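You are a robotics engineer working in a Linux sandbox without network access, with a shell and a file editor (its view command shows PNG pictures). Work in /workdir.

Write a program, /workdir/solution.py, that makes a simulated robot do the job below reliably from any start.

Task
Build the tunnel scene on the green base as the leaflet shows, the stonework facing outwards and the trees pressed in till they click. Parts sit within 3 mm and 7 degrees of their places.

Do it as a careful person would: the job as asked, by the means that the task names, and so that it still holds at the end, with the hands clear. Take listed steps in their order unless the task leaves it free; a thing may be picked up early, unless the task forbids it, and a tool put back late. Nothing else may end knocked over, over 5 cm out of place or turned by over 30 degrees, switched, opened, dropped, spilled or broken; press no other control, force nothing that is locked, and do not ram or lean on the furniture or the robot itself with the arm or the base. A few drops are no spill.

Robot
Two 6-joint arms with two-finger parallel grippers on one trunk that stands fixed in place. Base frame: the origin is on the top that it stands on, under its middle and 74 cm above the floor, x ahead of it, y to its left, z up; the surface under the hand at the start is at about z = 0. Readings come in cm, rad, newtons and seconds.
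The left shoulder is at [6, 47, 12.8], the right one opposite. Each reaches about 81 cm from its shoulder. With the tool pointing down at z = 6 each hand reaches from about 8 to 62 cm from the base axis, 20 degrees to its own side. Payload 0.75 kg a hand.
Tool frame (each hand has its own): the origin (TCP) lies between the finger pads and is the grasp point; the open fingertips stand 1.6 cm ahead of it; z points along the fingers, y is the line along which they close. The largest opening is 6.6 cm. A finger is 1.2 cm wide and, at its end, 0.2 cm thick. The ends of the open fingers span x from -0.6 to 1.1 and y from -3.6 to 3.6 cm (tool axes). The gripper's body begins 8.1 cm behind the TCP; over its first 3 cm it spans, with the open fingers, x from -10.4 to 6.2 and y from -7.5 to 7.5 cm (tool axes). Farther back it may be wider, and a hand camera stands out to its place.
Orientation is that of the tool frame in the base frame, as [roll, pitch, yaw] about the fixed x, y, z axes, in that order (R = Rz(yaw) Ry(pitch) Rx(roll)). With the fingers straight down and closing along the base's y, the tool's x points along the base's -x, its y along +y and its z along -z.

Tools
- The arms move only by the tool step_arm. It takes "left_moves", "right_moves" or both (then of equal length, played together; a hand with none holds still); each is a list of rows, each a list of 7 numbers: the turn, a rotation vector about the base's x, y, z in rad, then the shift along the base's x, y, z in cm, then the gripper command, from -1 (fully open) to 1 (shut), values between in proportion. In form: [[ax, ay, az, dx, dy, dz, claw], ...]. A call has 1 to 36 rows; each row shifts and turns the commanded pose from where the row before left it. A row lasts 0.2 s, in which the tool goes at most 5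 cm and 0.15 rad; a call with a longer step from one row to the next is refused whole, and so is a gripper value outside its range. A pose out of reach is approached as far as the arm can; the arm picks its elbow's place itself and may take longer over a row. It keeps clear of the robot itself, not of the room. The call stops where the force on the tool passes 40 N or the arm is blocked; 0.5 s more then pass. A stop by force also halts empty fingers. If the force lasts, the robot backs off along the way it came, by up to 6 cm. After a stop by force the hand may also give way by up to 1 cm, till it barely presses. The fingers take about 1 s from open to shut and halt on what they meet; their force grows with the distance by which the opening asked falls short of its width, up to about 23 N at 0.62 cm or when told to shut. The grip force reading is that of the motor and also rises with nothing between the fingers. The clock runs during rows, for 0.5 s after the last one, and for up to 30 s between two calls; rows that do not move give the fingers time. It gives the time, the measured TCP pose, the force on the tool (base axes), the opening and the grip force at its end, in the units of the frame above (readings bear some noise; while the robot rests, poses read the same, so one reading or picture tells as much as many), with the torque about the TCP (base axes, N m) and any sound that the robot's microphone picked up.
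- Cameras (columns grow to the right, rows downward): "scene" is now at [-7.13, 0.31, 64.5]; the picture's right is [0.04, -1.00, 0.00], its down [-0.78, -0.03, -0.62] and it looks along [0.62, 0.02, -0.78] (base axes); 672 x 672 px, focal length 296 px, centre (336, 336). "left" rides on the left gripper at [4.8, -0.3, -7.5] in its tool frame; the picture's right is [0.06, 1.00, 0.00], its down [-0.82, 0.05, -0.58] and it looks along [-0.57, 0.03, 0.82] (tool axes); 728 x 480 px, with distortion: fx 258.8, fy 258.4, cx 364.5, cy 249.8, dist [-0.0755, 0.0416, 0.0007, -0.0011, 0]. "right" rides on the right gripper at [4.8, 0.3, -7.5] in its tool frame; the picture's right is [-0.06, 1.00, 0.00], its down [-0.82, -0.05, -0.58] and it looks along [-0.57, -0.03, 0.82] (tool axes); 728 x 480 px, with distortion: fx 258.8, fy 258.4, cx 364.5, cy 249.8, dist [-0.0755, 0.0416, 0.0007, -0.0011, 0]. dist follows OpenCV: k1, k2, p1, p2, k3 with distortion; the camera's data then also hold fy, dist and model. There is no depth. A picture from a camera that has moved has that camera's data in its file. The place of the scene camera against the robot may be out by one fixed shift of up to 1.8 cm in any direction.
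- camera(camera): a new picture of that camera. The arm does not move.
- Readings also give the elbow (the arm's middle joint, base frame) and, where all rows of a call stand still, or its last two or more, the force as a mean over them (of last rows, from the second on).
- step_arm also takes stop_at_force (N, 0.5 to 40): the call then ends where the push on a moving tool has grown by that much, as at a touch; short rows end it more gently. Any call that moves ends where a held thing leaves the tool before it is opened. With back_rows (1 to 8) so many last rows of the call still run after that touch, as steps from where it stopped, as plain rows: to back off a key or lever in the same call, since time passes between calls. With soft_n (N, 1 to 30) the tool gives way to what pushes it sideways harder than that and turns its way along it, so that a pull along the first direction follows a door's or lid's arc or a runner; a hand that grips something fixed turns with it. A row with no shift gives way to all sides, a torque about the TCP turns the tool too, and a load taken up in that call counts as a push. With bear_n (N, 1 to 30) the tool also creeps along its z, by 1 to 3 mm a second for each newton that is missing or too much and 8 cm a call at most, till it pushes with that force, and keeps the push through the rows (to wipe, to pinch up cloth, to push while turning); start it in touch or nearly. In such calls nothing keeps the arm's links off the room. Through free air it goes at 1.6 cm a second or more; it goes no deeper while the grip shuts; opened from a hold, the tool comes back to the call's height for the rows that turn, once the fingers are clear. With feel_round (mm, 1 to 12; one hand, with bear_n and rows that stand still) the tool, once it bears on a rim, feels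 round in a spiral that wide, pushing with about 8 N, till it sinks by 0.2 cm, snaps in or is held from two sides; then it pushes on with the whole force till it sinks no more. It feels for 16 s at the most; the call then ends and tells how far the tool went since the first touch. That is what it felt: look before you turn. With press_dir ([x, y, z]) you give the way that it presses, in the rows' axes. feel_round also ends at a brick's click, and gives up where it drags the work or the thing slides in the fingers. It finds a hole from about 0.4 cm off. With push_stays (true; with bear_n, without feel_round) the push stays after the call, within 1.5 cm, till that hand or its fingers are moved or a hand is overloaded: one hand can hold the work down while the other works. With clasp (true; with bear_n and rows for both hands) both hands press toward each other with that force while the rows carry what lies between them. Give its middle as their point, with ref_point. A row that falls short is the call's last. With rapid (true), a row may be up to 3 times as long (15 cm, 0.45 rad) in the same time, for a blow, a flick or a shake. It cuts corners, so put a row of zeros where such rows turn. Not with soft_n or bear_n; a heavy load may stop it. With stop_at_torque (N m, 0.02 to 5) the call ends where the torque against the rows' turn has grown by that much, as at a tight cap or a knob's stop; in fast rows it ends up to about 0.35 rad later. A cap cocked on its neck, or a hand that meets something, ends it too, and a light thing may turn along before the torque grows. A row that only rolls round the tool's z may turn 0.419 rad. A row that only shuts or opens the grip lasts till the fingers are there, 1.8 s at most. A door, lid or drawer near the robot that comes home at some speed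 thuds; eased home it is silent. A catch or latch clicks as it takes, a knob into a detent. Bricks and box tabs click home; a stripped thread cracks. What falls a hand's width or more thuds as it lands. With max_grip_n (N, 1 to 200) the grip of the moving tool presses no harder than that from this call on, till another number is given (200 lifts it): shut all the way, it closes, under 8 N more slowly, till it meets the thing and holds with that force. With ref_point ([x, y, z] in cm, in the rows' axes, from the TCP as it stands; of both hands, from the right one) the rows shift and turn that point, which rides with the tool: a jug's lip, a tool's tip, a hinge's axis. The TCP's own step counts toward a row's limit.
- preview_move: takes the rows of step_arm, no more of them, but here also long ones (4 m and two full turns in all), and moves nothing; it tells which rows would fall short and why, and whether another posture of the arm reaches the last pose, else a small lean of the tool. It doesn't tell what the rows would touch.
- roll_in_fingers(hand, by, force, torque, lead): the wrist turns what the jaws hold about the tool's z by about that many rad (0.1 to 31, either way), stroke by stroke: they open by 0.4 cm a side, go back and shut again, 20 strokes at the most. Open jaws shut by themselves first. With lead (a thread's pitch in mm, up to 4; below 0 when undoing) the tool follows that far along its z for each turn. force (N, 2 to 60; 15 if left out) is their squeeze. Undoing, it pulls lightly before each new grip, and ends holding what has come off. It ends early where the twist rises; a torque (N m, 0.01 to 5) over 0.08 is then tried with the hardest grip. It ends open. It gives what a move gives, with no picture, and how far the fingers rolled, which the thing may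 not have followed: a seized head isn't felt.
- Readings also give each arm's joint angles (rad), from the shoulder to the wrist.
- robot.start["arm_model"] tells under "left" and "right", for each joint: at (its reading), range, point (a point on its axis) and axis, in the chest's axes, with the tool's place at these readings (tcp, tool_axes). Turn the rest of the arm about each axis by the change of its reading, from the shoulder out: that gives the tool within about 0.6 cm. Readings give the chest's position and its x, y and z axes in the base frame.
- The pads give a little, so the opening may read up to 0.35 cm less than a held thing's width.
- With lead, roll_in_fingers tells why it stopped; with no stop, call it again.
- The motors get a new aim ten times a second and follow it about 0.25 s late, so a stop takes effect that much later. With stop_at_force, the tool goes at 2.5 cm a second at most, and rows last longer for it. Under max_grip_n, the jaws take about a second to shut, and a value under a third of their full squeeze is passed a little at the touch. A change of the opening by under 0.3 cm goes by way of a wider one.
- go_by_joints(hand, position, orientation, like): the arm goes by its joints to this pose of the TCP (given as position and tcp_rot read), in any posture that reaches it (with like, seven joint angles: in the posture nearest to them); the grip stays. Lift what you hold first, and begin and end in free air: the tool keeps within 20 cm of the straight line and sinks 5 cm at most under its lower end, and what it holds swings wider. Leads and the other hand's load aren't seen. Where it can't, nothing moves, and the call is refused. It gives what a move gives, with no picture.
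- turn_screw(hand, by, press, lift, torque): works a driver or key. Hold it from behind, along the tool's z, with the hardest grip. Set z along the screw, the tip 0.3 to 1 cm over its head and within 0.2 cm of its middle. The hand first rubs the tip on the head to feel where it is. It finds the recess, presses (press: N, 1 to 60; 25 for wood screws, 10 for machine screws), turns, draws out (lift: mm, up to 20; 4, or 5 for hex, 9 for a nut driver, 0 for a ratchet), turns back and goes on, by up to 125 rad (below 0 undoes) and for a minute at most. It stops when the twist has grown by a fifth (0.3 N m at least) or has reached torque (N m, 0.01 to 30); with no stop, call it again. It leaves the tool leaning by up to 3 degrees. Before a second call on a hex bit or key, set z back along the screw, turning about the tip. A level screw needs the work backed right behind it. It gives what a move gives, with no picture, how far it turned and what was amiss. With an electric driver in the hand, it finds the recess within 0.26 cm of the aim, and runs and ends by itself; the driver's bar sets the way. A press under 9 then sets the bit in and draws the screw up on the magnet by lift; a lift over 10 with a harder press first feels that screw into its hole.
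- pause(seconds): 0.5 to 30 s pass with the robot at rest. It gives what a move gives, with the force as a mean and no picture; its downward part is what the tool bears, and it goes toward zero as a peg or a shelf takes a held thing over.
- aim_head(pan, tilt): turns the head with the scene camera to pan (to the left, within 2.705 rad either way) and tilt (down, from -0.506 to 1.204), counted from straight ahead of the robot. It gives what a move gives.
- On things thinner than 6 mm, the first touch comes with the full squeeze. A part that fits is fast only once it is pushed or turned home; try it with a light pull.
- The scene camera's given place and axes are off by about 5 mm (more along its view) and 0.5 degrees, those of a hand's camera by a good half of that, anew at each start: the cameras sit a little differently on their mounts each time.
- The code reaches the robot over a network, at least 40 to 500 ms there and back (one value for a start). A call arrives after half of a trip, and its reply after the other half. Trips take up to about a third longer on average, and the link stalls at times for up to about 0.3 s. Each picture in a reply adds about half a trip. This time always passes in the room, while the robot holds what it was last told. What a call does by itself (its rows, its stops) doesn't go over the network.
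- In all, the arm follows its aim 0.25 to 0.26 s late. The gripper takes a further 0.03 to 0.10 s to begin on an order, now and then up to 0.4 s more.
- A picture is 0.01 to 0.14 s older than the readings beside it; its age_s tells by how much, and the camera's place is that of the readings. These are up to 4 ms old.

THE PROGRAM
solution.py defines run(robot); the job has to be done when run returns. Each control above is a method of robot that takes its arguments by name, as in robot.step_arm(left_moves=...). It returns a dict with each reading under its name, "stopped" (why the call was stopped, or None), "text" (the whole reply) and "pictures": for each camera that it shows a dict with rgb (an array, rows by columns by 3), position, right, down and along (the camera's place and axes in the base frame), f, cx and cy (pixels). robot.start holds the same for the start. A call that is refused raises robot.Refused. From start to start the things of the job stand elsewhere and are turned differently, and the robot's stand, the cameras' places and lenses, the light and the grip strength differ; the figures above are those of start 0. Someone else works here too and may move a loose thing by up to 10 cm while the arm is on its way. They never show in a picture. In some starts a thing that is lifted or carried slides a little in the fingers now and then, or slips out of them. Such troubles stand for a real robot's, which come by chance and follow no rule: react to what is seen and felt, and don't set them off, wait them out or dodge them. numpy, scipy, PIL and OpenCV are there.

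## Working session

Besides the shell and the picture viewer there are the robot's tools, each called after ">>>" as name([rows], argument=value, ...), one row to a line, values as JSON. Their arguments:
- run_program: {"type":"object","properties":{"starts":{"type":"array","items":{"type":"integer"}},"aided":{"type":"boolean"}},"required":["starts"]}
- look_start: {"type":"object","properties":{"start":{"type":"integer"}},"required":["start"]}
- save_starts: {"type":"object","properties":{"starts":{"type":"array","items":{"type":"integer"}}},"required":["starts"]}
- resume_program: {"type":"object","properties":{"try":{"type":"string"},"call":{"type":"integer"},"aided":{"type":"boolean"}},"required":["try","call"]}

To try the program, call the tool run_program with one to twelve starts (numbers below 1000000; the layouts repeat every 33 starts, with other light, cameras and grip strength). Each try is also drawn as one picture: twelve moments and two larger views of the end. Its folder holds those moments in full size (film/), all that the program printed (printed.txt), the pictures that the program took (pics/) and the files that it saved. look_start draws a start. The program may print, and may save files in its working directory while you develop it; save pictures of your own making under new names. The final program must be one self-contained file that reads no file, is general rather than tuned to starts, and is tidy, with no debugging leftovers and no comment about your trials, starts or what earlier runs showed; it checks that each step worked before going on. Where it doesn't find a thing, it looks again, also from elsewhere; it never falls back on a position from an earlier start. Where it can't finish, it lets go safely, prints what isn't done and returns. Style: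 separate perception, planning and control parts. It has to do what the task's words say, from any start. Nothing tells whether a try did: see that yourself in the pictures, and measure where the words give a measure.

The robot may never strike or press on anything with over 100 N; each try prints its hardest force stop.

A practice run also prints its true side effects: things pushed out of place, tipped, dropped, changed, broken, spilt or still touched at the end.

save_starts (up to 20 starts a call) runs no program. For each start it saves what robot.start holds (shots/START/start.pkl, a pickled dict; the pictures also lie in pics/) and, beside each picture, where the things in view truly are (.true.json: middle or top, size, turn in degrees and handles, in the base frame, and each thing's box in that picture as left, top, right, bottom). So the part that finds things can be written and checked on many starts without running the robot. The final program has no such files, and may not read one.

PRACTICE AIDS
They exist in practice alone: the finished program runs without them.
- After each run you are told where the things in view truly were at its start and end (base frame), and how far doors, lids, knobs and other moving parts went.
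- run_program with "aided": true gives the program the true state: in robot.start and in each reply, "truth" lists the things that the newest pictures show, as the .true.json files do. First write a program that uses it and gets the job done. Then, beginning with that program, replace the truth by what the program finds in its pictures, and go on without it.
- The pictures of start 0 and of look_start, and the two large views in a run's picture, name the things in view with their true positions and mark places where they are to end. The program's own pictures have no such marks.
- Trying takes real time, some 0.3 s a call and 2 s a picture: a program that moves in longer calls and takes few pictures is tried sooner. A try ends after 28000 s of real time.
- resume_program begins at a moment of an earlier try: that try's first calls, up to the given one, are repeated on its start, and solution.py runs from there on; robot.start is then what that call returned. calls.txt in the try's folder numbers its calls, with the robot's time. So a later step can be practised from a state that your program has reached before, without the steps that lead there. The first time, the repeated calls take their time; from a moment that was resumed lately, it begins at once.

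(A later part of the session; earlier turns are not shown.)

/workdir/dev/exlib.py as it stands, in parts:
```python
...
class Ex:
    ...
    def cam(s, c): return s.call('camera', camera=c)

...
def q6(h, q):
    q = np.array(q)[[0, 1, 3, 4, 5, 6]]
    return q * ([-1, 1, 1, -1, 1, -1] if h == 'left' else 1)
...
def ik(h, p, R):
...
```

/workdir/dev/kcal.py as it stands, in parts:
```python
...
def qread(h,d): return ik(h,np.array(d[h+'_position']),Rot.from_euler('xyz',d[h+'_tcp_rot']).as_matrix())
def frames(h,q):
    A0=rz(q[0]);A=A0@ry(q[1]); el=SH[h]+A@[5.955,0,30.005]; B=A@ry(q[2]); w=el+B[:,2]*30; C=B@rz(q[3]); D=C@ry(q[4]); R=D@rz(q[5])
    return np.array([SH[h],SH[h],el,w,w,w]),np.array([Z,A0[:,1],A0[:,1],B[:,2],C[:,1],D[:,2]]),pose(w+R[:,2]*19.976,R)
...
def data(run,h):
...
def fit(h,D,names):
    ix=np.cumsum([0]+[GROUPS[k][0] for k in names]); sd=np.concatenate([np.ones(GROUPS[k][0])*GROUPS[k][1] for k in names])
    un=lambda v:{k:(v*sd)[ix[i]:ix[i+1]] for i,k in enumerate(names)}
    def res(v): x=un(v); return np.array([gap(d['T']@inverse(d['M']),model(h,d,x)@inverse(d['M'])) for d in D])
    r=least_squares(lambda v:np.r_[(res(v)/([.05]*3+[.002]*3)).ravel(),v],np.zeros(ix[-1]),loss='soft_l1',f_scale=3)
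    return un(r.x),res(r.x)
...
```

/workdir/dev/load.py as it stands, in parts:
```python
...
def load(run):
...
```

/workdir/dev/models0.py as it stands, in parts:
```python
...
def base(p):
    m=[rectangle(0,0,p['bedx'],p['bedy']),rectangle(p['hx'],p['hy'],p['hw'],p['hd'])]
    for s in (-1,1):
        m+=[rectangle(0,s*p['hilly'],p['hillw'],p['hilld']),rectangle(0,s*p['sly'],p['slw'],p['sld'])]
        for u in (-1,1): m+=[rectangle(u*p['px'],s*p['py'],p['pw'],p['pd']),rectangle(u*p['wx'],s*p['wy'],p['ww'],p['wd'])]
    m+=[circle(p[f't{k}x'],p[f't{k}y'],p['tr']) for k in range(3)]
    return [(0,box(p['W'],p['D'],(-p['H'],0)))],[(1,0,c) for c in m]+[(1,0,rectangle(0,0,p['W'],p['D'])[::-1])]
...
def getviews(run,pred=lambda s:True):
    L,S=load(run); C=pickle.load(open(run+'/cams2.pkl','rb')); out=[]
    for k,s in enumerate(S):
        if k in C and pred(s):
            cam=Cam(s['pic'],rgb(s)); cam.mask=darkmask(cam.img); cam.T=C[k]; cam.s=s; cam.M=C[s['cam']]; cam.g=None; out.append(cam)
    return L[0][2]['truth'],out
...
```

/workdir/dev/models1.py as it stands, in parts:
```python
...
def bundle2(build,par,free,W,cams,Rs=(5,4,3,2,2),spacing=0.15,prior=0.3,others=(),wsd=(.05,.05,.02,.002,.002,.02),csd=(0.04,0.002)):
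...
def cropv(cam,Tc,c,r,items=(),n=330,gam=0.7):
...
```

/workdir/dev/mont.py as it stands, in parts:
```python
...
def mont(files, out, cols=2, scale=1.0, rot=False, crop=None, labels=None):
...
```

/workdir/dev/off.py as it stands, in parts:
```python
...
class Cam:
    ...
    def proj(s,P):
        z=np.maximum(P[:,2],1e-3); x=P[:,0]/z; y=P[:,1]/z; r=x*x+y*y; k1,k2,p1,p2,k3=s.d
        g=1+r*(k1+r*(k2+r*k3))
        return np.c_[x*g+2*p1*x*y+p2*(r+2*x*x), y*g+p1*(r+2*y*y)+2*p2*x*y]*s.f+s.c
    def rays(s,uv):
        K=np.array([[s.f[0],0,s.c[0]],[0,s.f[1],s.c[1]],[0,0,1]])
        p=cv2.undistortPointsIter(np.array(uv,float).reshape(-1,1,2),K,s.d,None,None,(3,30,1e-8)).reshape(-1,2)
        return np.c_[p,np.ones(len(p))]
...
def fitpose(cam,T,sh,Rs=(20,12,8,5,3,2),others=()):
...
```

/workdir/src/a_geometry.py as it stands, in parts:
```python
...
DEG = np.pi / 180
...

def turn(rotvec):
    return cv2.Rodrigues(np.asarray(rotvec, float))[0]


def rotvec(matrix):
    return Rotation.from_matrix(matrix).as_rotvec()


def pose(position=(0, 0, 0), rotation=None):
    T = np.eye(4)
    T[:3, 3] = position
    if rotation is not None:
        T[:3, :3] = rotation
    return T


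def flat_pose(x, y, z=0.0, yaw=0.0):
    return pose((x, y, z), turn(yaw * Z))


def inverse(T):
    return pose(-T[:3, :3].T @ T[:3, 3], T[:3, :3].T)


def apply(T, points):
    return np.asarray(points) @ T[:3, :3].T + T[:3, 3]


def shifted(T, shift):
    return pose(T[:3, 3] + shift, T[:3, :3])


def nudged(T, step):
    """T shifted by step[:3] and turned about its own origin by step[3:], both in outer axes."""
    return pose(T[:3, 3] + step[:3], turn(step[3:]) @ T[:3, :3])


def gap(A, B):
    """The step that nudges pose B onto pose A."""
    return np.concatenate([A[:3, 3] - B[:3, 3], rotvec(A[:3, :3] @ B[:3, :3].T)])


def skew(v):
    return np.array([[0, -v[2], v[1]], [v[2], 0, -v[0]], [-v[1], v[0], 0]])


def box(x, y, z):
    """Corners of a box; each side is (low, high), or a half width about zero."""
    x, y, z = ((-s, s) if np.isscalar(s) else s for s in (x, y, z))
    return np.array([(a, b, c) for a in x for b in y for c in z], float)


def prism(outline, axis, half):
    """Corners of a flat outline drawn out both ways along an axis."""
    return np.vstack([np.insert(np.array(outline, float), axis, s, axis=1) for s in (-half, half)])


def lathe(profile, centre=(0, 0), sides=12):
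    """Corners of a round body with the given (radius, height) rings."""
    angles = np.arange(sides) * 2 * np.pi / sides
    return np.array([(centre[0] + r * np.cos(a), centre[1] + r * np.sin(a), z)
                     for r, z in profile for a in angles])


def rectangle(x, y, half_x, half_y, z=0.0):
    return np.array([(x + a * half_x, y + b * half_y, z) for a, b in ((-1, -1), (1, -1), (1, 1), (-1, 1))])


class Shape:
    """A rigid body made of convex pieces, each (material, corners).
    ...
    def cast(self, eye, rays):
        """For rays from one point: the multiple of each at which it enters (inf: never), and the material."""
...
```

View /workdir/v/a.png

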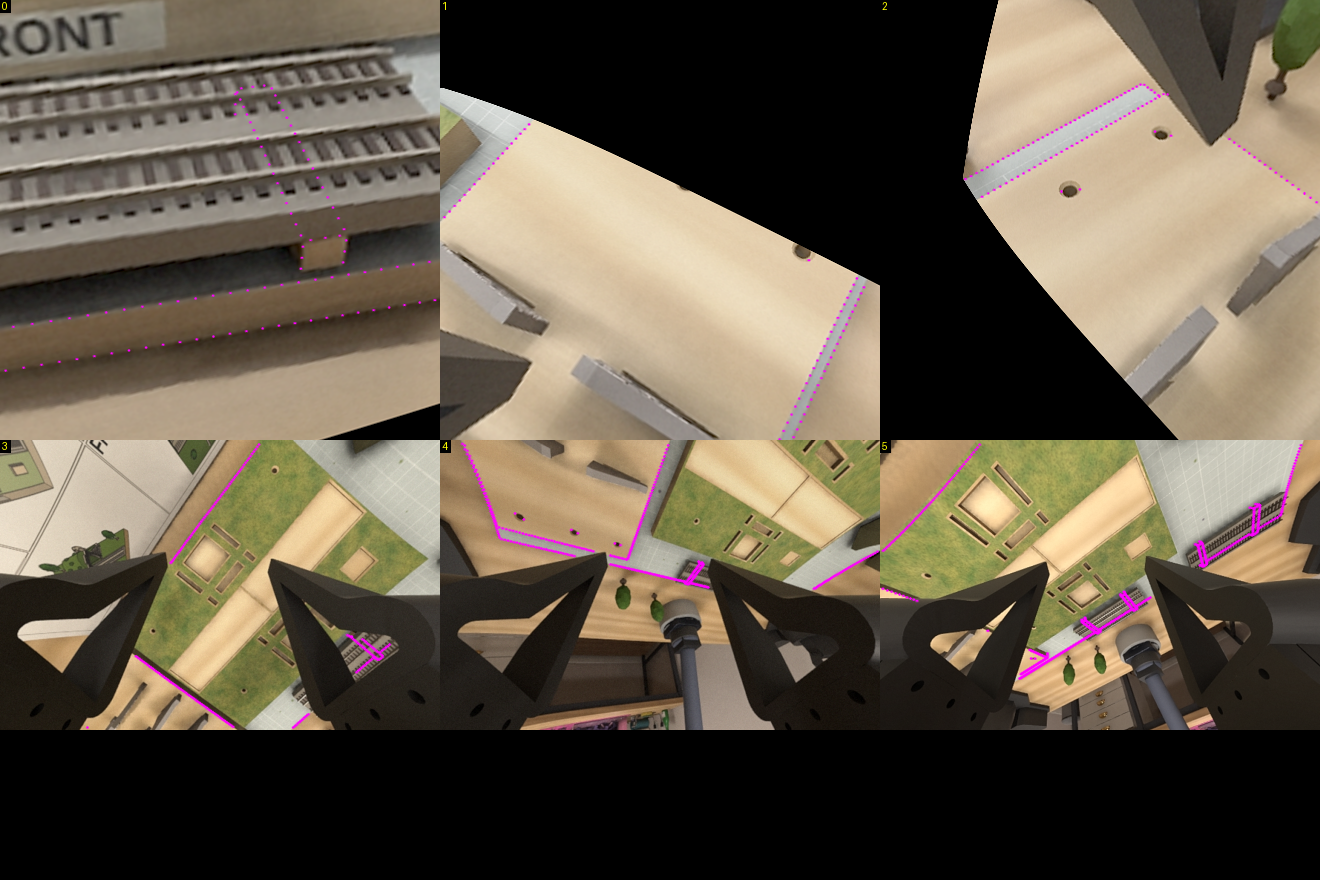

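```bash
cd /workdir && cat > src/b_kit.py <<'E'


# ======================================================================================
# The kit, as the leaflet shows it
# ======================================================================================
# World frame: fixed to the work board, with its origin where the middle of the base's top
# belongs; x runs to the right, y to the back, z up. A seated part has z = 0 on the base's top.

WOOD, MAT, GRASS, STONE, TURF, LEAF, BARK, BRICK, SLATE, ROBOT, PAPER = range(11)
TABLE_TOP, MAT_TOP, RACK_TOP, BATTEN_TOP = -3.3, -2.2, -1.0, -1.5
TAB = 0.8
BED_DEPTH, HUT_DEPTH = 0.3, 0.3
HUT_PLACE = (10.5, -6.2)
TREE_HOLES = ((-11.5, 7.5), (12.0, 7.8), (-10.5, -7.0))
SIDES = (1, -1)


def arch(material, outer, inner, axis, half):
    """The convex pieces of an arch whose right half lies between two lines of points."""
    return [(material, prism(np.array([outer[k], outer[k + 1], inner[k + 1], inner[k]]) * (side, 1), axis, half))
            for side in SIDES for k in range(len(outer) - 1)]


def base_shape():
    cuts = [rectangle(0, 0, 14.9, 2.7), rectangle(*HUT_PLACE, 1.7, 1.3), rectangle(0, 0, 15.1, 11)[::-1]]
    cuts += [lathe([(0.43, 0)], hole) for hole in TREE_HOLES]
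    for y in SIDES:
        cuts += [rectangle(0, 4.25 * y, 2.2, 0.6), rectangle(0, 7.7 * y, 2.2, 2.0)]
        for x in SIDES:
            cuts += [rectangle(3.4 * x, 4.0 * y, 0.425, 0.8), rectangle(3.4 * x, 7.58 * y, 0.425, 2.0)]
    return Shape([(WOOD, box(15.1, 11, (MAT_TOP, 0)))], [(GRASS, WOOD, cut) for cut in cuts], spacing=0.4)


def board_shape():
    pieces = [(WOOD, box(33, (-18.6, 11.4), (TABLE_TOP, MAT_TOP))),
              (WOOD, box((-32.25, -17), (-16.1, 11), (MAT_TOP, RACK_TOP)))]
    pieces += [(WOOD, box(0.4, 2.5, (MAT_TOP, BATTEN_TOP)) + (x, -15.9, 0)) for x in (-4.5, 4.5, 19.5, 28.5)]
    return Shape(pieces, spacing=0.8)


def track_shape():
    sleepers = [(BARK, box(7.2, 0.82, (0.68, 0.8)) + (0, 1.27 * side, 0)) for side in SIDES]
    return Shape([(STONE, box(7.25, 2.5, (0, 0.68)))] + sleepers, spacing=0.3)


def portal_shape():
    outer = [(4.65, 0), (4.65, 3.3), (4.65, 6.2), (2.2, 6.2), (0, 6.2)]
    inner = [(3.2, 0), (3.7, 3.3), (3.45, 4.15), (2.2, 4.95), (0, 5.25)]
    tabs = [(STONE, box(0.6, 0.22, (-TAB, 0)) + (4 * side, 0, 0)) for side in SIDES]
    return Shape(arch(STONE, outer, inner, 1, 0.3) + tabs + [(STONE, box(2.2, 0.3, (6.2, 6.8)))])


def wall_shape(high_end):
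    pieces = [box((-2.8, -2.05), 0.3, (0, 1.15)), box(1.8, 0.22, (-TAB, 0)),
              prism([(-2.05, 0), (-2.05, 1.15), (2.25, 3.85), (2.8, 3.85), (2.8, 0)], 1, 0.3)]
    return Shape([(STONE, corners * (high_end, 1, 1)) for corners in pieces], spacing=0.2)


def hill_shape():
    outer = [(4.8, 0), (4.8, 4.8), (4.66, 6.0), (4.05, 7.16), (2.95, 8.05), (1.54, 8.6), (0, 8.77)]
    inner = [(3.85, 0), (3.85, 3.3), (3.56, 3.87), (3.07, 4.41), (2.27, 4.89), (1.21, 5.22), (0, 5.34)]
    tabs = [(TURF, box(2, 0.4, (-TAB, 0)) + (0, 4.25 * side, 0)) for side in SIDES]
    bushes = [(LEAF, lathe([(0.55, -0.05), (0.3, 0.28)], sides=6) @ turn(-0.2 * y * X).T + (x, y, z))
              for x, y, z in ((1.6, -3.6, 7.55), (-1.45, -2.8, 8.1), (0.2, -0.9, 8.67), (-1.2, 2.3, 8.3), (1.4, 3.3, 7.8))]
    return Shape(arch(TURF, outer, inner, 0, 2.9) + tabs + bushes, spacing=0.3)


def slope_shape():
    wedge = prism([(-2.8, 0), (-2.8, 0.76), (1.49, 3.83), (2.8, 4.47), (2.8, 0)], 0, 2.9)
    rock = lathe([(0.67, 2.0), (1.29, 3.4), (1.36, 4.5), (1.0, 5.6), (0.47, 6.25)], sides=10) * (1, 0.8, 1)
    return Shape([(TURF, wedge), (TURF, box(2, 1.8, (-TAB, 0))), (STONE, rock - 0.2 * Y)])


def hut_shape():
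    return Shape([(BRICK, box(1.5, 1.1, (0, 1.88))), (SLATE, prism([(-1.2, 1.88), (1.2, 1.88), (0, 2.7)], 0, 1.6)),
                  (BRICK, box((0.92, 1.3), (0.3, 0.68), (2.1, 3.15)))], spacing=0.15)


def tree_shape():
    crown = [(0.4, 1.35), (0.93, 2.0), (1.25, 2.8), (1.33, 3.8), (1.24, 4.8), (0.92, 5.6), (0.3, 6.2)]
    return Shape([(BARK, lathe([(0.25, -TAB), (0.25, 1.5)], sides=10)), (LEAF, lathe(crown)),
                  (BARK, lathe([(0.67, -0.03), (0.66, 0.1), (0.26, 0.5)], sides=10))], spacing=0.15)


BASE, BOARD = base_shape(), board_shape()
TABLE = Shape([(WOOD, box(90, 90, (TABLE_TOP - 10, TABLE_TOP)))], spacing=100)
LEAFLET = Shape([(PAPER, prism([(14.6, TABLE_TOP), (35.5, 20.7), (45, TABLE_TOP)], 0, 24))], spacing=100)
E
cat > dev/mk.sh <<'E'
#!/bin/sh
# builds dev/sol.py (with DEV lines) from src
cd /workdir && cat src/*.py > dev/sol.py
E
chmod +x dev/mk.sh; dev/mk.sh
cat > dev/t10.py <<'E'
from models1 import *
import sol, json
from sol import *
import collections
K={'track':(track_shape(),0.5),'portal':(portal_shape(),3.0),'left-hand':(wall_shape(1),1.5),'right-hand':(wall_shape(-1),1.5),'hill':(hill_shape(),4.0),'slope':(slope_shape(),2.75),'hut':(hut_shape(),1.35),'tree':(tree_shape(),2.7)}
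for k,(s,_) in K.items(): print(k,len(s.points),len(s.planes),end='; ')
names='WOOD MAT GRASS STONE TURF LEAF BARK BRICK SLATE'.split()
def labels(cam,tr,step=1):
    H,W=cam.img.shape[:2]; uv=np.stack(np.meshgrid(np.arange(0,W,step),np.arange(0,H,step)),-1); r=cam.rays(uv.reshape(-1,2))@cam.T[:3,:3].T; e=cam.T[:3,3]
    B=flat_pose(*tr[0]['centre'][:2],3.3,-90*DEG); items=[(B,TABLE,'table'),(B,BOARD,'board'),(B,BASE,'base')]
    for t in tr[1:]:
        k=[k for k in K if k in t['name']]
        if k and t['tilt']<2: items.append((flat_pose(*t['centre'][:2],t['centre'][2]-K[k[0]][1],t['yaw']*DEG),K[k[0]][0],k[0]))
    best=np.full(len(r),np.inf); lab=np.full(len(r),-1); 
    for T,sh,nm in items:
        Ti=inverse(T); t,m=sh.cast(apply(Ti,e),r@Ti[:3,:3].T); k=t<best; best[k]=t[k]
        P=apply(Ti,e+r[k]*t[k,None]); m=m[k]
        if nm=='table': m[(abs(P[:,0])>40)|(P[:,1]>14)|(P[:,1]<-24)]=-1
        if nm=='board': m[abs(P[:,2]-MAT_TOP)<0.01]=MAT
        if nm=='base': m[(abs(P[:,2])<0.01)&(abs(P[:,1])>2.7)]=GRASS; m[(abs(P[:,0])<4)&(abs(P[:,1])>2.7)]=-1
        if nm=='track': m[:]=-1
        lab[k]=m
    return lab.reshape(uv.shape[:2])
def feats(img):
    f=np.log(cv2.GaussianBlur(img.astype(np.float32),(0,0),0.7)+8)
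    return np.stack([f[...,0]-f[...,1],f[...,2]-f[...,1],f.mean(2)],-1)
if __name__=='__main__':
  print()
  for run in ['runs/004_start4','runs/006_start1','runs/006_start18','runs/006_start21','runs/006_start28']:
    tr,V=getviews(run)
    for h in ('left','right'):
        acc=collections.defaultdict(list)
        for c in [c for c in V if c.s['cam']==h][::3]:
            lab=labels(c,tr,2); lab[c.mask[::2,::2]]=-1; F=feats(c.img)[::2,::2]
            for m in range(9): acc[m].append(F[cv2.erode((lab==m).astype(np.uint8),np.ones((3,3)))>0])
        print(run[-7:],h[0],end=' ')
        for m in range(9):
            a=np.vstack(acc[m])
            if len(a)>30: print(names[m][:3],'%d,%d,%d'%tuple(np.median(a,0)*100)+'(%d,%d,%d)'%tuple((np.percentile(a,84,0)-np.percentile(a,16,0))*50),end=' ')
        print()
E
python dev/t10.py; python - <<'E'
import json,glob,collections
import numpy as np
T=collections.defaultdict(list)
for s in range(33):
    f=glob.glob(f'/workdir/shots/{s}/pics/*scene*.true.json')[0]; d=json.load(open(f))
    d=d if isinstance(d,list) else d['things']
    for t in d:
        if t.get('tilt',0)>1: T[t['name']].append((s,t['tilt']))
print(dict(T))
E
```

```text
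track 488 18; portal 408 66; left-hand 241 19; right-hand 241 19; hill 688 124; slope 565 55; hut 289 17; tree 938 108; 
_start4 l WOO 13,-23,513(4,3,25) MAT -2,-2,506(0,0,25) GRA -4,-52,474(3,2,14) STO 10,-10,441(3,4,34) TUR 6,-32,433(1,3,26) LEA -23,-79,384(3,6,23) BAR 20,-18,407(2,4,30) 
_start4 r WOO 15,-25,519(6,4,39) MAT -2,-2,532(0,0,21) GRA -3,-51,496(3,2,11) STO 7,-12,462(1,2,35) TUR 6,-28,445(1,3,29) LEA -16,-60,443(1,2,22) BRI 28,-21,398(5,5,14) SLA 1,3,446(1,1,19) 
_start1 l WOO 13,-25,537(9,5,16) MAT 0,-4,545(0,0,13) GRA -2,-53,497(3,2,10) STO 10,-9,478(3,4,38) TUR 6,-30,452(0,1,12) LEA -24,-75,433(2,3,22) BAR 19,-16,435(1,1,14) 
_start1 r WOO 12,-26,523(5,4,20) MAT -3,-5,522(0,0,16) GRA -4,-55,480(3,2,9) STO 7,-13,464(2,4,33) TUR 4,-32,438(0,1,27) LEA -25,-79,408(4,5,23) BAR 18,-19,419(1,2,9) BRI 30,-27,376(1,1,5) 
start18 l WOO 16,-29,519(3,3,20) MAT 0,-7,519(0,0,17) GRA -1,-57,476(3,2,8) STO 12,-15,445(3,4,37) TUR 8,-34,425(1,2,17) LEA -23,-79,414(3,5,17) 
start18 r WOO 17,-29,519(5,4,23) MAT 0,-6,523(0,0,12) GRA -1,-56,481(3,2,9) STO 11,-16,447(2,4,36) TUR 8,-32,446(0,1,22) LEA -21,-81,412(3,5,24) BAR 22,-20,428(1,2,15) BRI 34,-28,384(1,2,15) SLA 3,0,461(1,2,10) 
start21 l WOO 17,-25,505(2,3,16) MAT 0,-3,505(0,0,22) GRA -1,-54,459(3,2,8) STO 12,-10,434(3,5,38) TUR 9,-32,419(1,2,18) LEA -19,-79,377(4,7,24) BAR 23,-19,384(2,4,19) 
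start21 r WOO 16,-25,506(3,3,20) MAT 0,-3,498(0,0,20) GRA -2,-53,458(3,2,10) STO 11,-10,437(3,4,35) TUR 9,-32,412(1,3,23) LEA -14,-69,401(12,45,59) BAR 23,-19,379(7,7,50) 
start28 l WOO 20,-29,519(4,3,21) MAT 3,-7,526(0,0,23) GRA 1,-58,481(3,2,10) STO 15,-13,455(3,4,35) TUR 13,-37,437(1,3,21) LEA -17,-82,406(3,5,29) BAR 26,-23,396(3,5,27) BRI 38,-31,381(9,6,22) 
start28 r WOO 15,-26,532(6,3,22) MAT 0,-5,524(0,0,16) GRA -1,-55,485(3,2,8) STO 11,-12,467(2,4,28) TUR 9,-31,451(1,2,32) LEA -19,-79,418(5,9,35) BAR 22,-20,415(3,4,30) BRI 28,-21,375(10,5,47) SLA 3,1,459(0,0,9) 
{'model tree': [(1, 90), (3, 90), (3, 90), (5, 90), (6, 96), (8, 90), (9, 90), (10, 109), (11, 90), (12, 90), (13, 90), (15, 90), (16, 90), (19, 90), (20, 90), (24, 55), (25, 90), (25, 106), (25, 90), (26, 90), (27, 91), (29, 90), (30, 91), (32, 90)], 'grassy slope': [(4, 3), (5, 33), (6, 7), (10, 27), (12, 22), (13, 7), (18, 5), (26, 15), (31, 35)], 'hollow hill': [(10, 7), (11, 7), (14, 4), (15, 90), (18, 7), (29, 7)], 'lineside hut': [(10, 86), (19, 86), (21, 22)]}
```

```bash
cd /workdir && cat > dev/t11.py <<'E'
from models1 import *
from kcal import qread, frames
import exlib
tr,V=getviews('runs/004_start4',lambda s:s['tag'])
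for gam in (1.0,1.6,2.2):
    for c in V: c.lin=cv2.GaussianBlur((255*(c.img/255.)**gam).astype(np.float32),(0,0),0.6)
    print(gam)
    bundle2(hut,dict(bx=1.5,by=1.1,e=1.87,ry=1.2,r=2.7,rx=1.6,cx=1.1,cy=0.5,cw=0.19,ct=3.1),['bx','by','e','ry','r','rx','ct'],flat_pose(29.9,-37.1,0,88*DEG),V[23:28])
    bundle2(track,dict(w=2.5,h=0.68,sl=7.2,c=1.27,sw=0.82),['w','h','sl','c','sw'],flat_pose(18.2,-0.5,1.8,-90*DEG),[V[k] for k in (0,1,2,4,6,7,8,9,10)])
    bundle2(hill,dict(o0=4.8,o=4.8,zo=4.8,ho=3.8,i0=3.89,i=3.8,zi=3.3,hi=1.9,w=2.9,tx=2,td=0.8,**{f'do{k}':v for k,v in enumerate((0,.1,.2,.2,.18,.16))},**{f'di{k}':0.05 for k in range(6)}),['w','o0','i0','td'],flat_pose(39.4,-20.4,1.9,-84*DEG),V[34:41])
print(V[3].s['pic'])
L,S=load('runs/006_start18')
M=[inverse(frames('left',qread('left',s['state']))[2])@Cam(s['pic'],np.zeros((4,4,3),np.uint8)).T for s in S if s['cam']=='left']
print(np.std([gap(m,M[0]) for m in M],0)*[10,10,10,1000,1000,1000]); print(M[0])
for s in range(0,40,4):
    d=pickle.load(open(f'shots/{s}/start.pkl','rb'))
    print(s,d['chest position'],[(qread(h,d)-exlib.q6(h,d[h+'_joint angles'])).round(3).__abs__().max() for h in ('left','right')],gap(inverse(frames('left',qread('left',d))[2])@Cam(d['pictures']['left'],np.zeros((4,4,3),np.uint8)).T,M[0]),np.round(d['pictures']['scene']['position'],1))
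mont([pickle.load(open(f'shots/{s}/start.pkl','rb'))['pictures']['scene']['rgb'] for s in (1,2,3,5,10,19,24,31)],'v/a.png',4,0.55)
E
python dev/t11.py | grep -v resid
```

```text
1.0
bx=1.49(0.01) by=1.09(0.01) e=1.87(0.01) ry=1.21(0.01) r=2.66(0.02) rx=1.59(0.01) ct=3.07(0.02)
w=2.46(0.00) h=0.64(0.01) sl=7.19(0.01) c=1.27(0.00) sw=0.80(0.00)
w=2.86(0.00) o0=4.77(0.01) i0=3.91(0.01) td=0.73(0.02)
1.6
bx=1.50(0.01) by=1.10(0.01) e=1.89(0.01) ry=1.21(0.01) r=2.67(0.02) rx=1.60(0.01) ct=3.08(0.02)
w=2.47(0.00) h=0.64(0.01) sl=7.19(0.01) c=1.27(0.00) sw=0.81(0.00)
w=2.86(0.00) o0=4.77(0.01) i0=3.90(0.01) td=0.74(0.02)
2.2
bx=1.50(0.01) by=1.11(0.01) e=1.90(0.01) ry=1.21(0.01) r=2.68(0.02) rx=1.60(0.01) ct=3.08(0.02)
w=2.47(0.00) h=0.64(0.01) sl=7.19(0.01) c=1.27(0.00) sw=0.81(0.00)
w=2.87(0.00) o0=4.78(0.01) i0=3.89(0.01) td=0.75(0.02)
{'position': array([38.5 , 10.48, 15.01]), 'right': array([-0.066,  0.998, -0.001]), 'down': array([0.899, 0.06 , 0.433]), 'along': array([ 0.432,  0.027, -0.901]), 'f': 258.8, 'cx': 364.5, 'cy': 249.8, 'fy': 258.4, 'dist': array([-0.075,  0.042,  0.001, -0.001,  0.   ]), 'model': 'radial', 'age_s': 0.025}
[0.581 0.601 0.287 0.72  0.834 0.681]
[[ 0.061 -0.816 -0.574  4.706]
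 [ 0.998  0.05   0.034 -0.232]
 [ 0.001 -0.575  0.818 -7.531]
 [ 0.     0.     0.     1.   ]]
0 [0.01, -0.0, 12.82] [np.float64(0.002), np.float64(0.001)] [-0.006 -0.098  0.019 -0.001 -0.001  0.001] [-7.1  0.3 64.5]
4 [-0.0, -0.01, 12.8] [np.float64(0.002), np.float64(0.002)] [ 0.059  0.062  0.023 -0.002 -0.    -0.001] [-7.   0.4 64.6]
8 [-0.01, -0.01, 12.78] [np.float64(0.003), np.float64(0.002)] [-0.038 -0.036  0.021 -0.003  0.002  0.   ] [-7.6 -1.3 64. ]
12 [0.0, 0.0, 12.8] [np.float64(0.001), np.float64(0.002)] [ 0.059 -0.193  0.01  -0.    -0.     0.002] [-9.1  1.5 62.7]
16 [-0.0, -0.01, 12.82] [np.float64(0.001), np.float64(0.004)] [ 0.104 -0.111  0.003 -0.     0.     0.   ] [-7.7  1.3 64. ]
20 [-0.01, 0.0, 12.82] [np.float64(0.002), np.float64(0.002)] [-0.011 -0.12  -0.009  0.    -0.001  0.001] [-7.2  1.3 64.4]
24 [-0.01, 0.01, 12.8] [np.float64(0.002), np.float64(0.005)] [-0.002 -0.11   0.011 -0.001  0.001  0.002] [-8.   0.7 63.6]
28 [-0.0, 0.0, 12.8] [np.float64(0.001), np.float64(0.003)] [-0.016 -0.089 -0.01   0.001 -0.     0.001] [-8.5  0.9 63.1]
32 [0.0, -0.0, 12.8] [np.float64(0.002), np.float64(0.003)] [ 0.119  0.002  0.013 -0.    -0.001 -0.001] [-8.4 -0.4 63.1]
36 [-0.02, -0.01, 12.8] [np.float64(0.002), np.float64(0.004)] [-0.022  0.049  0.007 -0.001  0.003  0.   ] [-8.8  1.4 62.9]
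```

View /workdir/v/a.png

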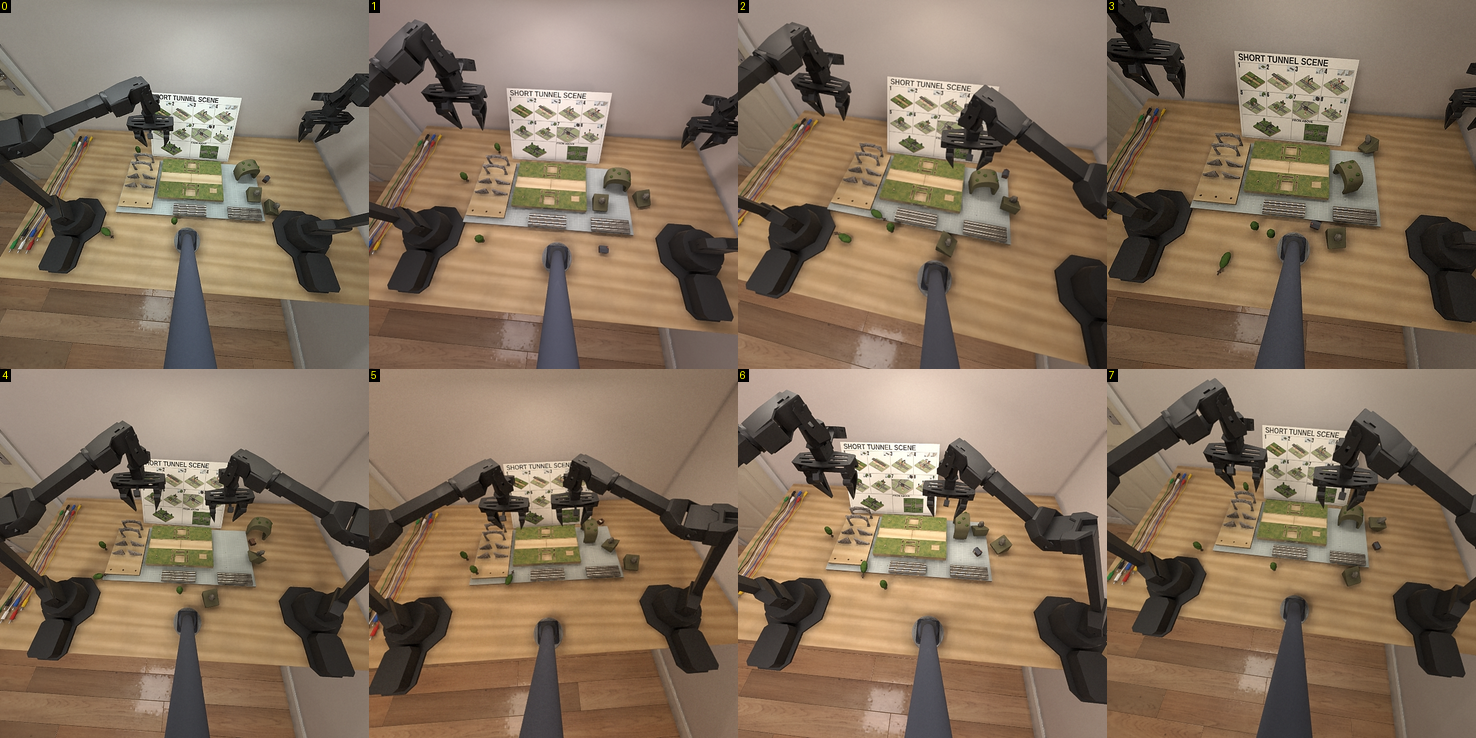

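```bash
cd /workdir && cat > dev/t12.py <<'E'
from kcal import *
for run in ('runs/006_start18','runs/006_start28'):
  L,S=load(run)
  for h in ('left','right'):
    D=data(run,h)
    for it in range(2):
        x,r=fit(h,D,['off','cam','base']); D=[d for d,a in zip(D,np.linalg.norm(r[:,:3],axis=1)) if a<0.25]
    G=np.array([gap(d['M'],D[0]['M']) for d in D]); M=nudged(D[0]['M'],G.mean(0)); print(run,h,len(D),M[:3,3],rotvec(M[:3,:3]).round(4).tolist())
    for src in 'tcp cam joints'.split():
        E=[]
        for d in D:
            s=S[d['k']]; T=frames(h,d['q'])[2]@d['M']@inverse(M)
            q={'tcp':d['q'],'cam':ik(h,T[:3,3],T[:3,:3]),'joints':q6(h,s['state'][h+'_joint angles'])}[src]
            E.append({**d,'q':q,'M':M})
        for names in (['off','cam','base'],['off','cam','base','flex']):
            x,r=fit(h,E,names); print('  ',src,np.sqrt((r**2).mean(0))*[10,10,10,1000,1000,1000],end='')
        print(x['flex']*1000)
L,S=load('runs/005_start7')
for s in S[1:19]: print(s['tag'],s['state']['left_position'],s['pic']['position'],(inverse(frames('left',qread('left',s['state']))[2])@Cam(s['pic'],np.zeros((4,4,3),np.uint8)).T)[:3,3],s['state']['left_joint angles'])
E
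python dev/t12.py
```

```text
runs/006_start18 left 36 [ 4.739 -0.289 -7.513] [-0.4903, -0.4614, 1.4592]
   tcp [0.415 0.238 0.407 1.508 2.023 1.089]   tcp [0.416 0.238 0.404 1.491 2.005 1.088][-0.     0.036  0.393 -1.48  -1.785 -1.776]
   cam [0.395 0.232 0.375 1.558 1.947 0.788]   cam [0.395 0.233 0.372 1.525 1.923 0.8  ][ 0.     0.136 -0.095 -0.602 -1.495 -1.433]
   joints [0.44  0.247 0.459 1.883 2.138 1.109]   joints [0.435 0.245 0.458 1.845 2.129 1.137][-0.    -0.068  0.041 -0.072 -2.472 -1.546]
runs/006_start18 right 36 [ 4.759  0.292 -7.51 ] [-0.4692, -0.4979, 1.574]
   tcp [0.276 0.259 0.239 1.481 1.55  0.933]   tcp [0.275 0.258 0.234 1.467 1.538 0.933][-0.    -0.135  0.024 -0.269  0.561  1.355]
   cam [0.243 0.274 0.175 1.518 1.517 0.583]   cam [0.243 0.274 0.172 1.515 1.51  0.59 ][-0.    -0.034 -0.402 -0.376  0.976 -0.027]
   joints [0.369 0.336 0.347 1.88  1.668 1.051]   joints [0.373 0.336 0.344 1.828 1.658 1.046][ 0.    -0.097  1.937  0.926 -0.963 -0.436]
runs/006_start28 left 35 [ 4.75  -0.289 -7.528] [-0.4898, -0.4618, 1.4599]
   tcp [0.238 0.143 0.261 1.25  1.705 0.992]   tcp [0.237 0.147 0.258 1.234 1.71  0.984][-0.    -0.005 -1.072  0.42   1.449 -0.918]
   cam [0.251 0.202 0.245 1.009 1.498 0.465]   cam [0.249 0.204 0.244 1.004 1.5   0.462][ 0.    -0.023 -0.365  0.492  0.539  0.016]
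   joints [0.328 0.257 0.461 1.308 1.842 1.093]   joints [0.329 0.261 0.458 1.272 1.828 1.077][-0.     0.062 -1.591  0.546  2.622  4.325]
runs/006_start28 right 36 [ 4.751  0.296 -7.506] [-0.4688, -0.4977, 1.5748]
   tcp [0.307 0.266 0.344 1.657 1.902 0.958]   tcp [0.289 0.251 0.333 1.73  1.867 0.984][ 0.    -0.075  0.252  1.671 -1.398 -0.023]
   cam [0.248 0.185 0.325 1.636 1.519 0.736]   cam [0.242 0.179 0.319 1.66  1.486 0.757][ 0.     0.014 -0.308  1.224 -0.569 -0.307]
   joints [0.316 0.296 0.432 1.818 1.771 1.194]   joints [0.311 0.297 0.429 1.791 1.727 1.224][-0.     0.078  1.208  1.753 -1.604 -0.355]
('step', 0, 1) [34.89, 5.87, 9.16] [34.6  10.7  16.67] [ 4.812 -0.32  -7.52 ] [0.958, 0.553, 0.0, 1.222, -0.002, 1.365, -0.621]
('step', 0, -1) [33.87, 5.92, 8.38] [33.62 10.64 15.95] [ 4.785 -0.343 -7.525] [0.976, 0.546, 0.0, 1.258, -0.002, 1.347, -0.606]
('step', 1, 1) [33.45, 6.85, 8.38] [33.18 11.61 15.94] [ 4.825 -0.339 -7.516] [0.972, 0.51, 0.0, 1.321, -0.002, 1.319, -0.609]
('step', 1, -1) [33.69, 5.76, 9.1] [33.38 10.53 16.66] [ 4.752 -0.325 -7.571] [0.981, 0.532, 0.0, 1.26, -0.002, 1.347, -0.6]
('step', 2, 1) [33.67, 5.77, 9.82] [33.38 10.51 17.37] [ 4.79  -0.344 -7.516] [0.981, 0.532, 0.0, 1.234, -0.002, 1.382, -0.6]
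('step', 2, -1) [33.84, 5.38, 9.29] [33.46 10.28 16.78] [ 4.806 -0.343 -7.552] [0.983, 0.536, 0.0, 1.248, -0.002, 1.344, -0.599]
('rot', 0, 1) [33.66, 5.82, 8.77] [33.38 10.27 16.52] [ 4.776 -0.307 -7.552] [0.99, 0.56, 0.0, 1.222, -0.026, 1.395, -0.586]
('rot', 0, -1) [33.45, 5.31, 7.99] [33.18 10.1  15.52] [ 4.802 -0.354 -7.519] [0.988, 0.555, 0.0, 1.257, 0.002, 1.333, -0.593]
('rot', 1, 1) [33.31, 5.54, 8.33] [33.31 10.38 15.9 ] [ 4.802 -0.373 -7.585] [0.974, 0.555, 0.0, 1.248, 0.038, 1.36, -0.618]
('rot', 1, -1) [33.86, 5.58, 7.93] [33.53 10.41 15.42] [ 4.773 -0.365 -7.525] [0.979, 0.548, 0.0, 1.272, 0.0, 1.314, -0.604]
('rot', 2, 1) [33.71, 5.58, 7.94] [33.14 10.38 15.48] [ 4.798 -0.364 -7.554] [0.984, 0.545, 0.0, 1.278, -0.009, 1.314, -0.559]
('rot', 2, -1) [33.74, 5.49, 8.0] [33.38 10.35 15.49] [ 4.8   -0.364 -7.529] [0.984, 0.543, 0.0, 1.278, -0.007, 1.309, -0.606]
('grip', -0.5, 0) [33.66, 5.58, 8.01] [33.34 10.41 15.52] [ 4.807 -0.356 -7.523] [0.984, 0.543, 0.0, 1.278, -0.007, 1.314, -0.606]
('grip', 0, 0) [33.66, 5.57, 8.03] [33.35 10.4  15.54] [ 4.799 -0.355 -7.528] [0.984, 0.543, 0.0, 1.278, -0.007, 1.314, -0.607]
('grip', 0.5, 0) [33.66, 5.56, 8.05] [33.35 10.4  15.55] [ 4.809 -0.341 -7.518] [0.984, 0.543, 0.0, 1.278, -0.007, 1.314, -0.607]
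('grip', 0.8, 0) [33.65, 5.55, 8.09] [33.34 10.4  15.58] [ 4.819 -0.341 -7.509] [0.984, 0.541, 0.0, 1.278, -0.007, 1.312, -0.607]
('grip', 1, 0) [33.68, 5.5, 8.1] [33.36 10.34 15.57] [ 4.779 -0.336 -7.508] [0.984, 0.541, 0.0, 1.278, -0.007, 1.311, -0.607]
('grip', -1, 0) [33.67, 5.52, 8.12] [33.35 10.36 15.59] [ 4.794 -0.336 -7.499] [0.984, 0.541, 0.0, 1.279, -0.007, 1.311, -0.607]
```

```bash
cd /workdir
cat > src/c_body.py <<'E'


# ======================================================================================
# The robot's body
# ======================================================================================

HANDS = ("left", "right")
SHOULDER = {"left": pose((6, 47, 12.8)), "right": pose((6, -47, 12.8))}
CAMERA_MOUNT = {"left": pose((4.75, -0.29, -7.515), turn((-0.4900, -0.4616, 1.4595))),
                "right": pose((4.75, 0.29, -7.515), turn((-0.4690, -0.4978, 1.5744)))}
ELBOW, FOREARM, WRIST_TO_TCP = np.array([5.955, 0, 30.005]), 30.0, 19.976
JOINT_LOW = np.array([-2.9, -1.5, 0.36, -2.6, 0.3, -2.98])
JOINT_HIGH = np.array([2.9, 1.17, 2.95, 2.6, 2.15, 2.98])
WIDE_OPEN = 6.6
PAD_X, FINGERTIP = 0.32, 1.63


def spin(axis, angles):
    """Rotation matrices about a fixed unit axis, one for each angle."""
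    angles, K = np.asarray(angles)[..., None, None], skew(axis)
    return np.eye(3) + np.sin(angles) * K + (1 - np.cos(angles)) * (K @ K)


def link_poses(q):
    """Upper arm, forearm and tool as seen from the shoulder, for one set of joint angles or many."""
    upper = spin(Z, q[..., 0]) @ spin(Y, q[..., 1])
    fore = upper @ spin(Y, q[..., 2]) @ spin(Z, q[..., 3])
    tool = fore @ spin(Y, q[..., 4]) @ spin(Z, q[..., 5])
    elbow = upper @ ELBOW
    tcp = elbow + FOREARM * fore[..., 2] + WRIST_TO_TCP * tool[..., 2]
    return pose(0 * elbow, upper), pose(elbow, fore), pose(tcp, tool)


def tool_pose(q):
    return link_poses(q)[2]


def joint_angles(T):
    """Joint angles for tool poses as seen from the shoulder; out of reach gives a straight arm."""
    wrist = T[..., :3, 3] - WRIST_TO_TCP * T[..., :3, 2]
    upper, crook = np.linalg.norm(ELBOW), np.arctan2(ELBOW[0], ELBOW[2])
    bend = np.arccos(np.clip(((wrist ** 2).sum(-1) - upper ** 2 - FOREARM ** 2) / (2 * upper * FOREARM), -1, 1))
    waist = np.arctan2(wrist[..., 1], wrist[..., 0])
    shoulder = (np.arctan2(np.hypot(wrist[..., 0], wrist[..., 1]), wrist[..., 2]) - crook
                - np.arctan2(FOREARM * np.sin(bend), upper + FOREARM * np.cos(bend)))
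    M = spin(Y, -shoulder - bend - crook) @ spin(Z, -waist) @ T[..., :3, :3]
    return np.stack([waist, shoulder, bend + crook, np.arctan2(M[..., 1, 2], M[..., 0, 2]),
                     np.arccos(np.clip(M[..., 2, 2], -1, 1)), np.arctan2(M[..., 2, 1], -M[..., 2, 0])], -1)


def within_limits(q):
    return ((q > JOINT_LOW) & (q < JOINT_HIGH)).all(-1)


def finger_shape(side):
    """A finger of the shut gripper, in tool axes."""
    blade = np.vstack([box((-0.18, 0.825), (0, 0.182), (FINGERTIP, FINGERTIP))[::2],
                       box((-2.093, 2.165), (0.464, 2.479), (-4.5, -4.5))[::2]])
    bulge = [(1.818 + 1.039 * np.cos(a), -5.216 + 1.039 * np.sin(a)) for a in np.radians([-80, -40, 0, 20, 40, 60])]
    root = prism(bulge + [(1.965, -4.5), (-2.093, -4.5), (-2.3, -5.6), (-2.0, -6.3)], 1, 0.972) + 1.436 * Y
    slide = box((-2.6, 1.6), (0.4, 2.6), (-8, -6.2))
    return Shape([(ROBOT, corners * (1, side, 1)) for corners in (blade, root, slide)])


FINGERS = {side: finger_shape(side) for side in SIDES}
PALM = Shape([(ROBOT, box((-2.9, 1.6), 7.5, (-10.2, -6.6))), (ROBOT, box((1, 6.4), 1.3, (-9.8, -7.0))),
              (ROBOT, prism([(-2.5, -10.5), (-8.6, -8.0), (-12.3, -12), (-12.3, -13.5), (-8, -15), (-2.5, -15)], 1, 2.4)),
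              (ROBOT, box((-4.2, 3.2), 2.8, (-16, -8))), (ROBOT, lathe([(4.6, -23.5), (4.6, -15)], sides=8))],
             spacing=1.0)
UPPER_ARM_SHAPE = Shape([(ROBOT, box(3, 3, (0, 33))), (ROBOT, box(3.5, 5.8, (-4, 8))),
                         (ROBOT, box((-3, 9.5), 5.2, (26, 33.5)))], spacing=2.0)
FOREARM_SHAPE = Shape([(ROBOT, lathe([(5.5, -3), (5.5, 5), (3.6, 9)], sides=8)),
                       (ROBOT, lathe([(3.8, 5), (3.8, 32)], sides=8))], spacing=2.0)
FOOT = Shape([(ROBOT, lathe([(11.3, -12.8), (11.3, -11.4)], sides=8) @ turn(np.pi / 8 * Z)),
              (ROBOT, lathe([(7.2, -12), (7.2, -4.5)])), (ROBOT, lathe([(6.4, -5), (6.4, 2.5)])),
              (ROBOT, box((-20.5, 0), 5.8, (-12.8, -6.5)))], spacing=1.0)
MAST = Shape([(ROBOT, lathe([(4.9, 0), (4.9, 8)])), (ROBOT, lathe([(3.6, 8), (3.6, 16)], sides=8)),
              (ROBOT, np.vstack([lathe([(3, 10)], sides=8), lathe([(6, 70)], (-3, 0), sides=8)]))], spacing=1.0)


def hand_solids(T, opening):
    """The hand at one tool pose or many, as (shape, pose) pairs: two fingers, then the palm."""
    return [(FINGERS[side], T @ pose(side * opening / 2 * Y)) for side in SIDES] + [(PALM, T)]


def arm_solids(footing, q, opening):
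    upper, fore, tool = (footing @ T for T in link_poses(q))
    return hand_solids(tool, opening) + [(FOREARM_SHAPE, fore), (UPPER_ARM_SHAPE, upper)]
E
python - <<'E'
import re
s=open('/workdir/src/a_geometry.py').read()
s=s.replace('''def pose(position=(0, 0, 0), rotation=None):
    T = np.eye(4)
    T[:3, 3] = position
    if rotation is not None:
        T[:3, :3] = rotation
    return T
''','''def pose(position=(0, 0, 0), rotation=np.eye(3)):
    """One pose, or a stack of them where positions or rotations come in a stack."""
    T = np.zeros(np.broadcast_shapes(np.shape(position)[:-1], rotation.shape[:-2]) + (4, 4))
    T[..., :3, :3], T[..., :3, 3], T[..., 3, 3] = rotation, position, 1
    return T
''')
s=s.replace('''    return pose(-T[:3, :3].T @ T[:3, 3], T[:3, :3].T)
''','''    back = np.swapaxes(T[..., :3, :3], -1, -2)
    return pose(-(back @ T[..., :3, 3:])[..., 0], back)
''')
s=s.replace('''    return np.asarray(points) @ T[:3, :3].T + T[:3, 3]
''','''    """The points carried by a pose, or by each of a stack of poses."""
    moved = np.asarray(points) @ np.swapaxes(T[..., :3, :3], -1, -2)
    return moved + (T[..., None, :3, 3] if np.ndim(points) > 1 else T[..., :3, 3])
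''')
s=s.replace('''    return pose(T[:3, 3] + shift, T[:3, :3])
''','''    return pose(T[..., :3, 3] + shift, T[..., :3, :3])
''')
s=s.replace('''def turn(rotvec):
    return cv2.Rodrigues(np.asarray(rotvec, float))[0]
''','''def turn(rotvec):
    return Rotation.from_rotvec(rotvec).as_matrix()
''')
s=s.replace('''    return pose(T[:3, 3] + step[:3], turn(step[3:]) @ T[:3, :3])
''','''    return pose(T[..., :3, 3] + step[..., :3], turn(step[..., 3:]) @ T[..., :3, :3])
''')
s=s.replace('''    return np.concatenate([A[:3, 3] - B[:3, 3], rotvec(A[:3, :3] @ B[:3, :3].T)])
''','''    return np.concatenate([A[..., :3, 3] - B[..., :3, 3], rotvec((A @ inverse(B))[..., :3, :3])], -1)
''')
open('/workdir/src/a_geometry.py','w').write(s)
E
dev/mk.sh; cat > dev/t13.py <<'E'
from models1 import *
from sol import *
import timeit
print(timeit.timeit(lambda:turn(X*0.1),number=1000),timeit.timeit(lambda:rotvec(np.eye(3)),number=1000),timeit.timeit(lambda:tool_pose(np.ones(6)),number=1000),timeit.timeit(lambda:joint_angles(np.eye(4)),number=1000))
q=np.array([.3,.2,1.1,.4,1.3,-2]); print(joint_angles(tool_pose(q)))
ims=[]
items=[(SHOULDER['left'],FOOT),(SHOULDER['right'],FOOT),(np.eye(4),MAST)]
def best(V,c,n):
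    sc=[]
    for cam in V:
        P=apply(inverse(cam.T),c+np.random.default_rng(0).normal(0,4,(60,3))); uv=cam.proj(P); ok=(P[:,2]>1)&(uv>0).all(1)&(uv<[727,479]).all(1)
        ok[ok]=~cam.mask[uv[ok,1].astype(int),uv[ok,0].astype(int)]; sc.append(ok.mean()**2/np.linalg.norm(P.mean(0)))
    return [V[k] for k in np.argsort(sc)[::-1][:n]]
tr,V=getviews('runs/004_start4')
for c,r,n in (((6,47,5),20,2),((6,-47,5),20,1),((0,0,9),14,1)):
    for cam in best(V,np.array(c),n): ims.append(cropv(cam,cam.T,c,r,items,n=440,gam=0.5))
L,S=load('runs/004_start4'); s=S[0]; cam=Cam(s['pic'],rgb(s)); B=flat_pose(34.1,-0.5,3.3,-90*DEG)
sh=Shape([(0,box(33,(-18.6,11.4),(-3.3,-2.2)))]+base(pb)[0],base(pb)[1])
T,a,b=fitpose(cam,inverse(cam.T)@B,sh,(8,5,3,2,2)); Tc=B@inverse(T); print(a,gap(Tc,cam.T))
from kcal import qread
for h in HANDS: items+=[(T,s_) for s_,T in arm_solids(SHOULDER[h],qread(h,s['state']),6.6)]
items.append((B,Shape([(0,LEAFLET.corners)],spacing=1)))
ims+=[cropv(cam,Tc,c,36,items,n=440,gam=0.5) for c in ((14,44,14),(14,-44,14))]
mont(ims,'v/a.png',3)
E
python dev/t13.py
```

```text
0.006402026000159822 0.049530562999734684 0.09937832099967636 0.06517054100004316
[ 0.3  0.2  1.1  0.4  1.3 -2. ]
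0.5110522532725313 [-2.629 -0.136 -0.442  0.009 -0.043 -0.011]
```

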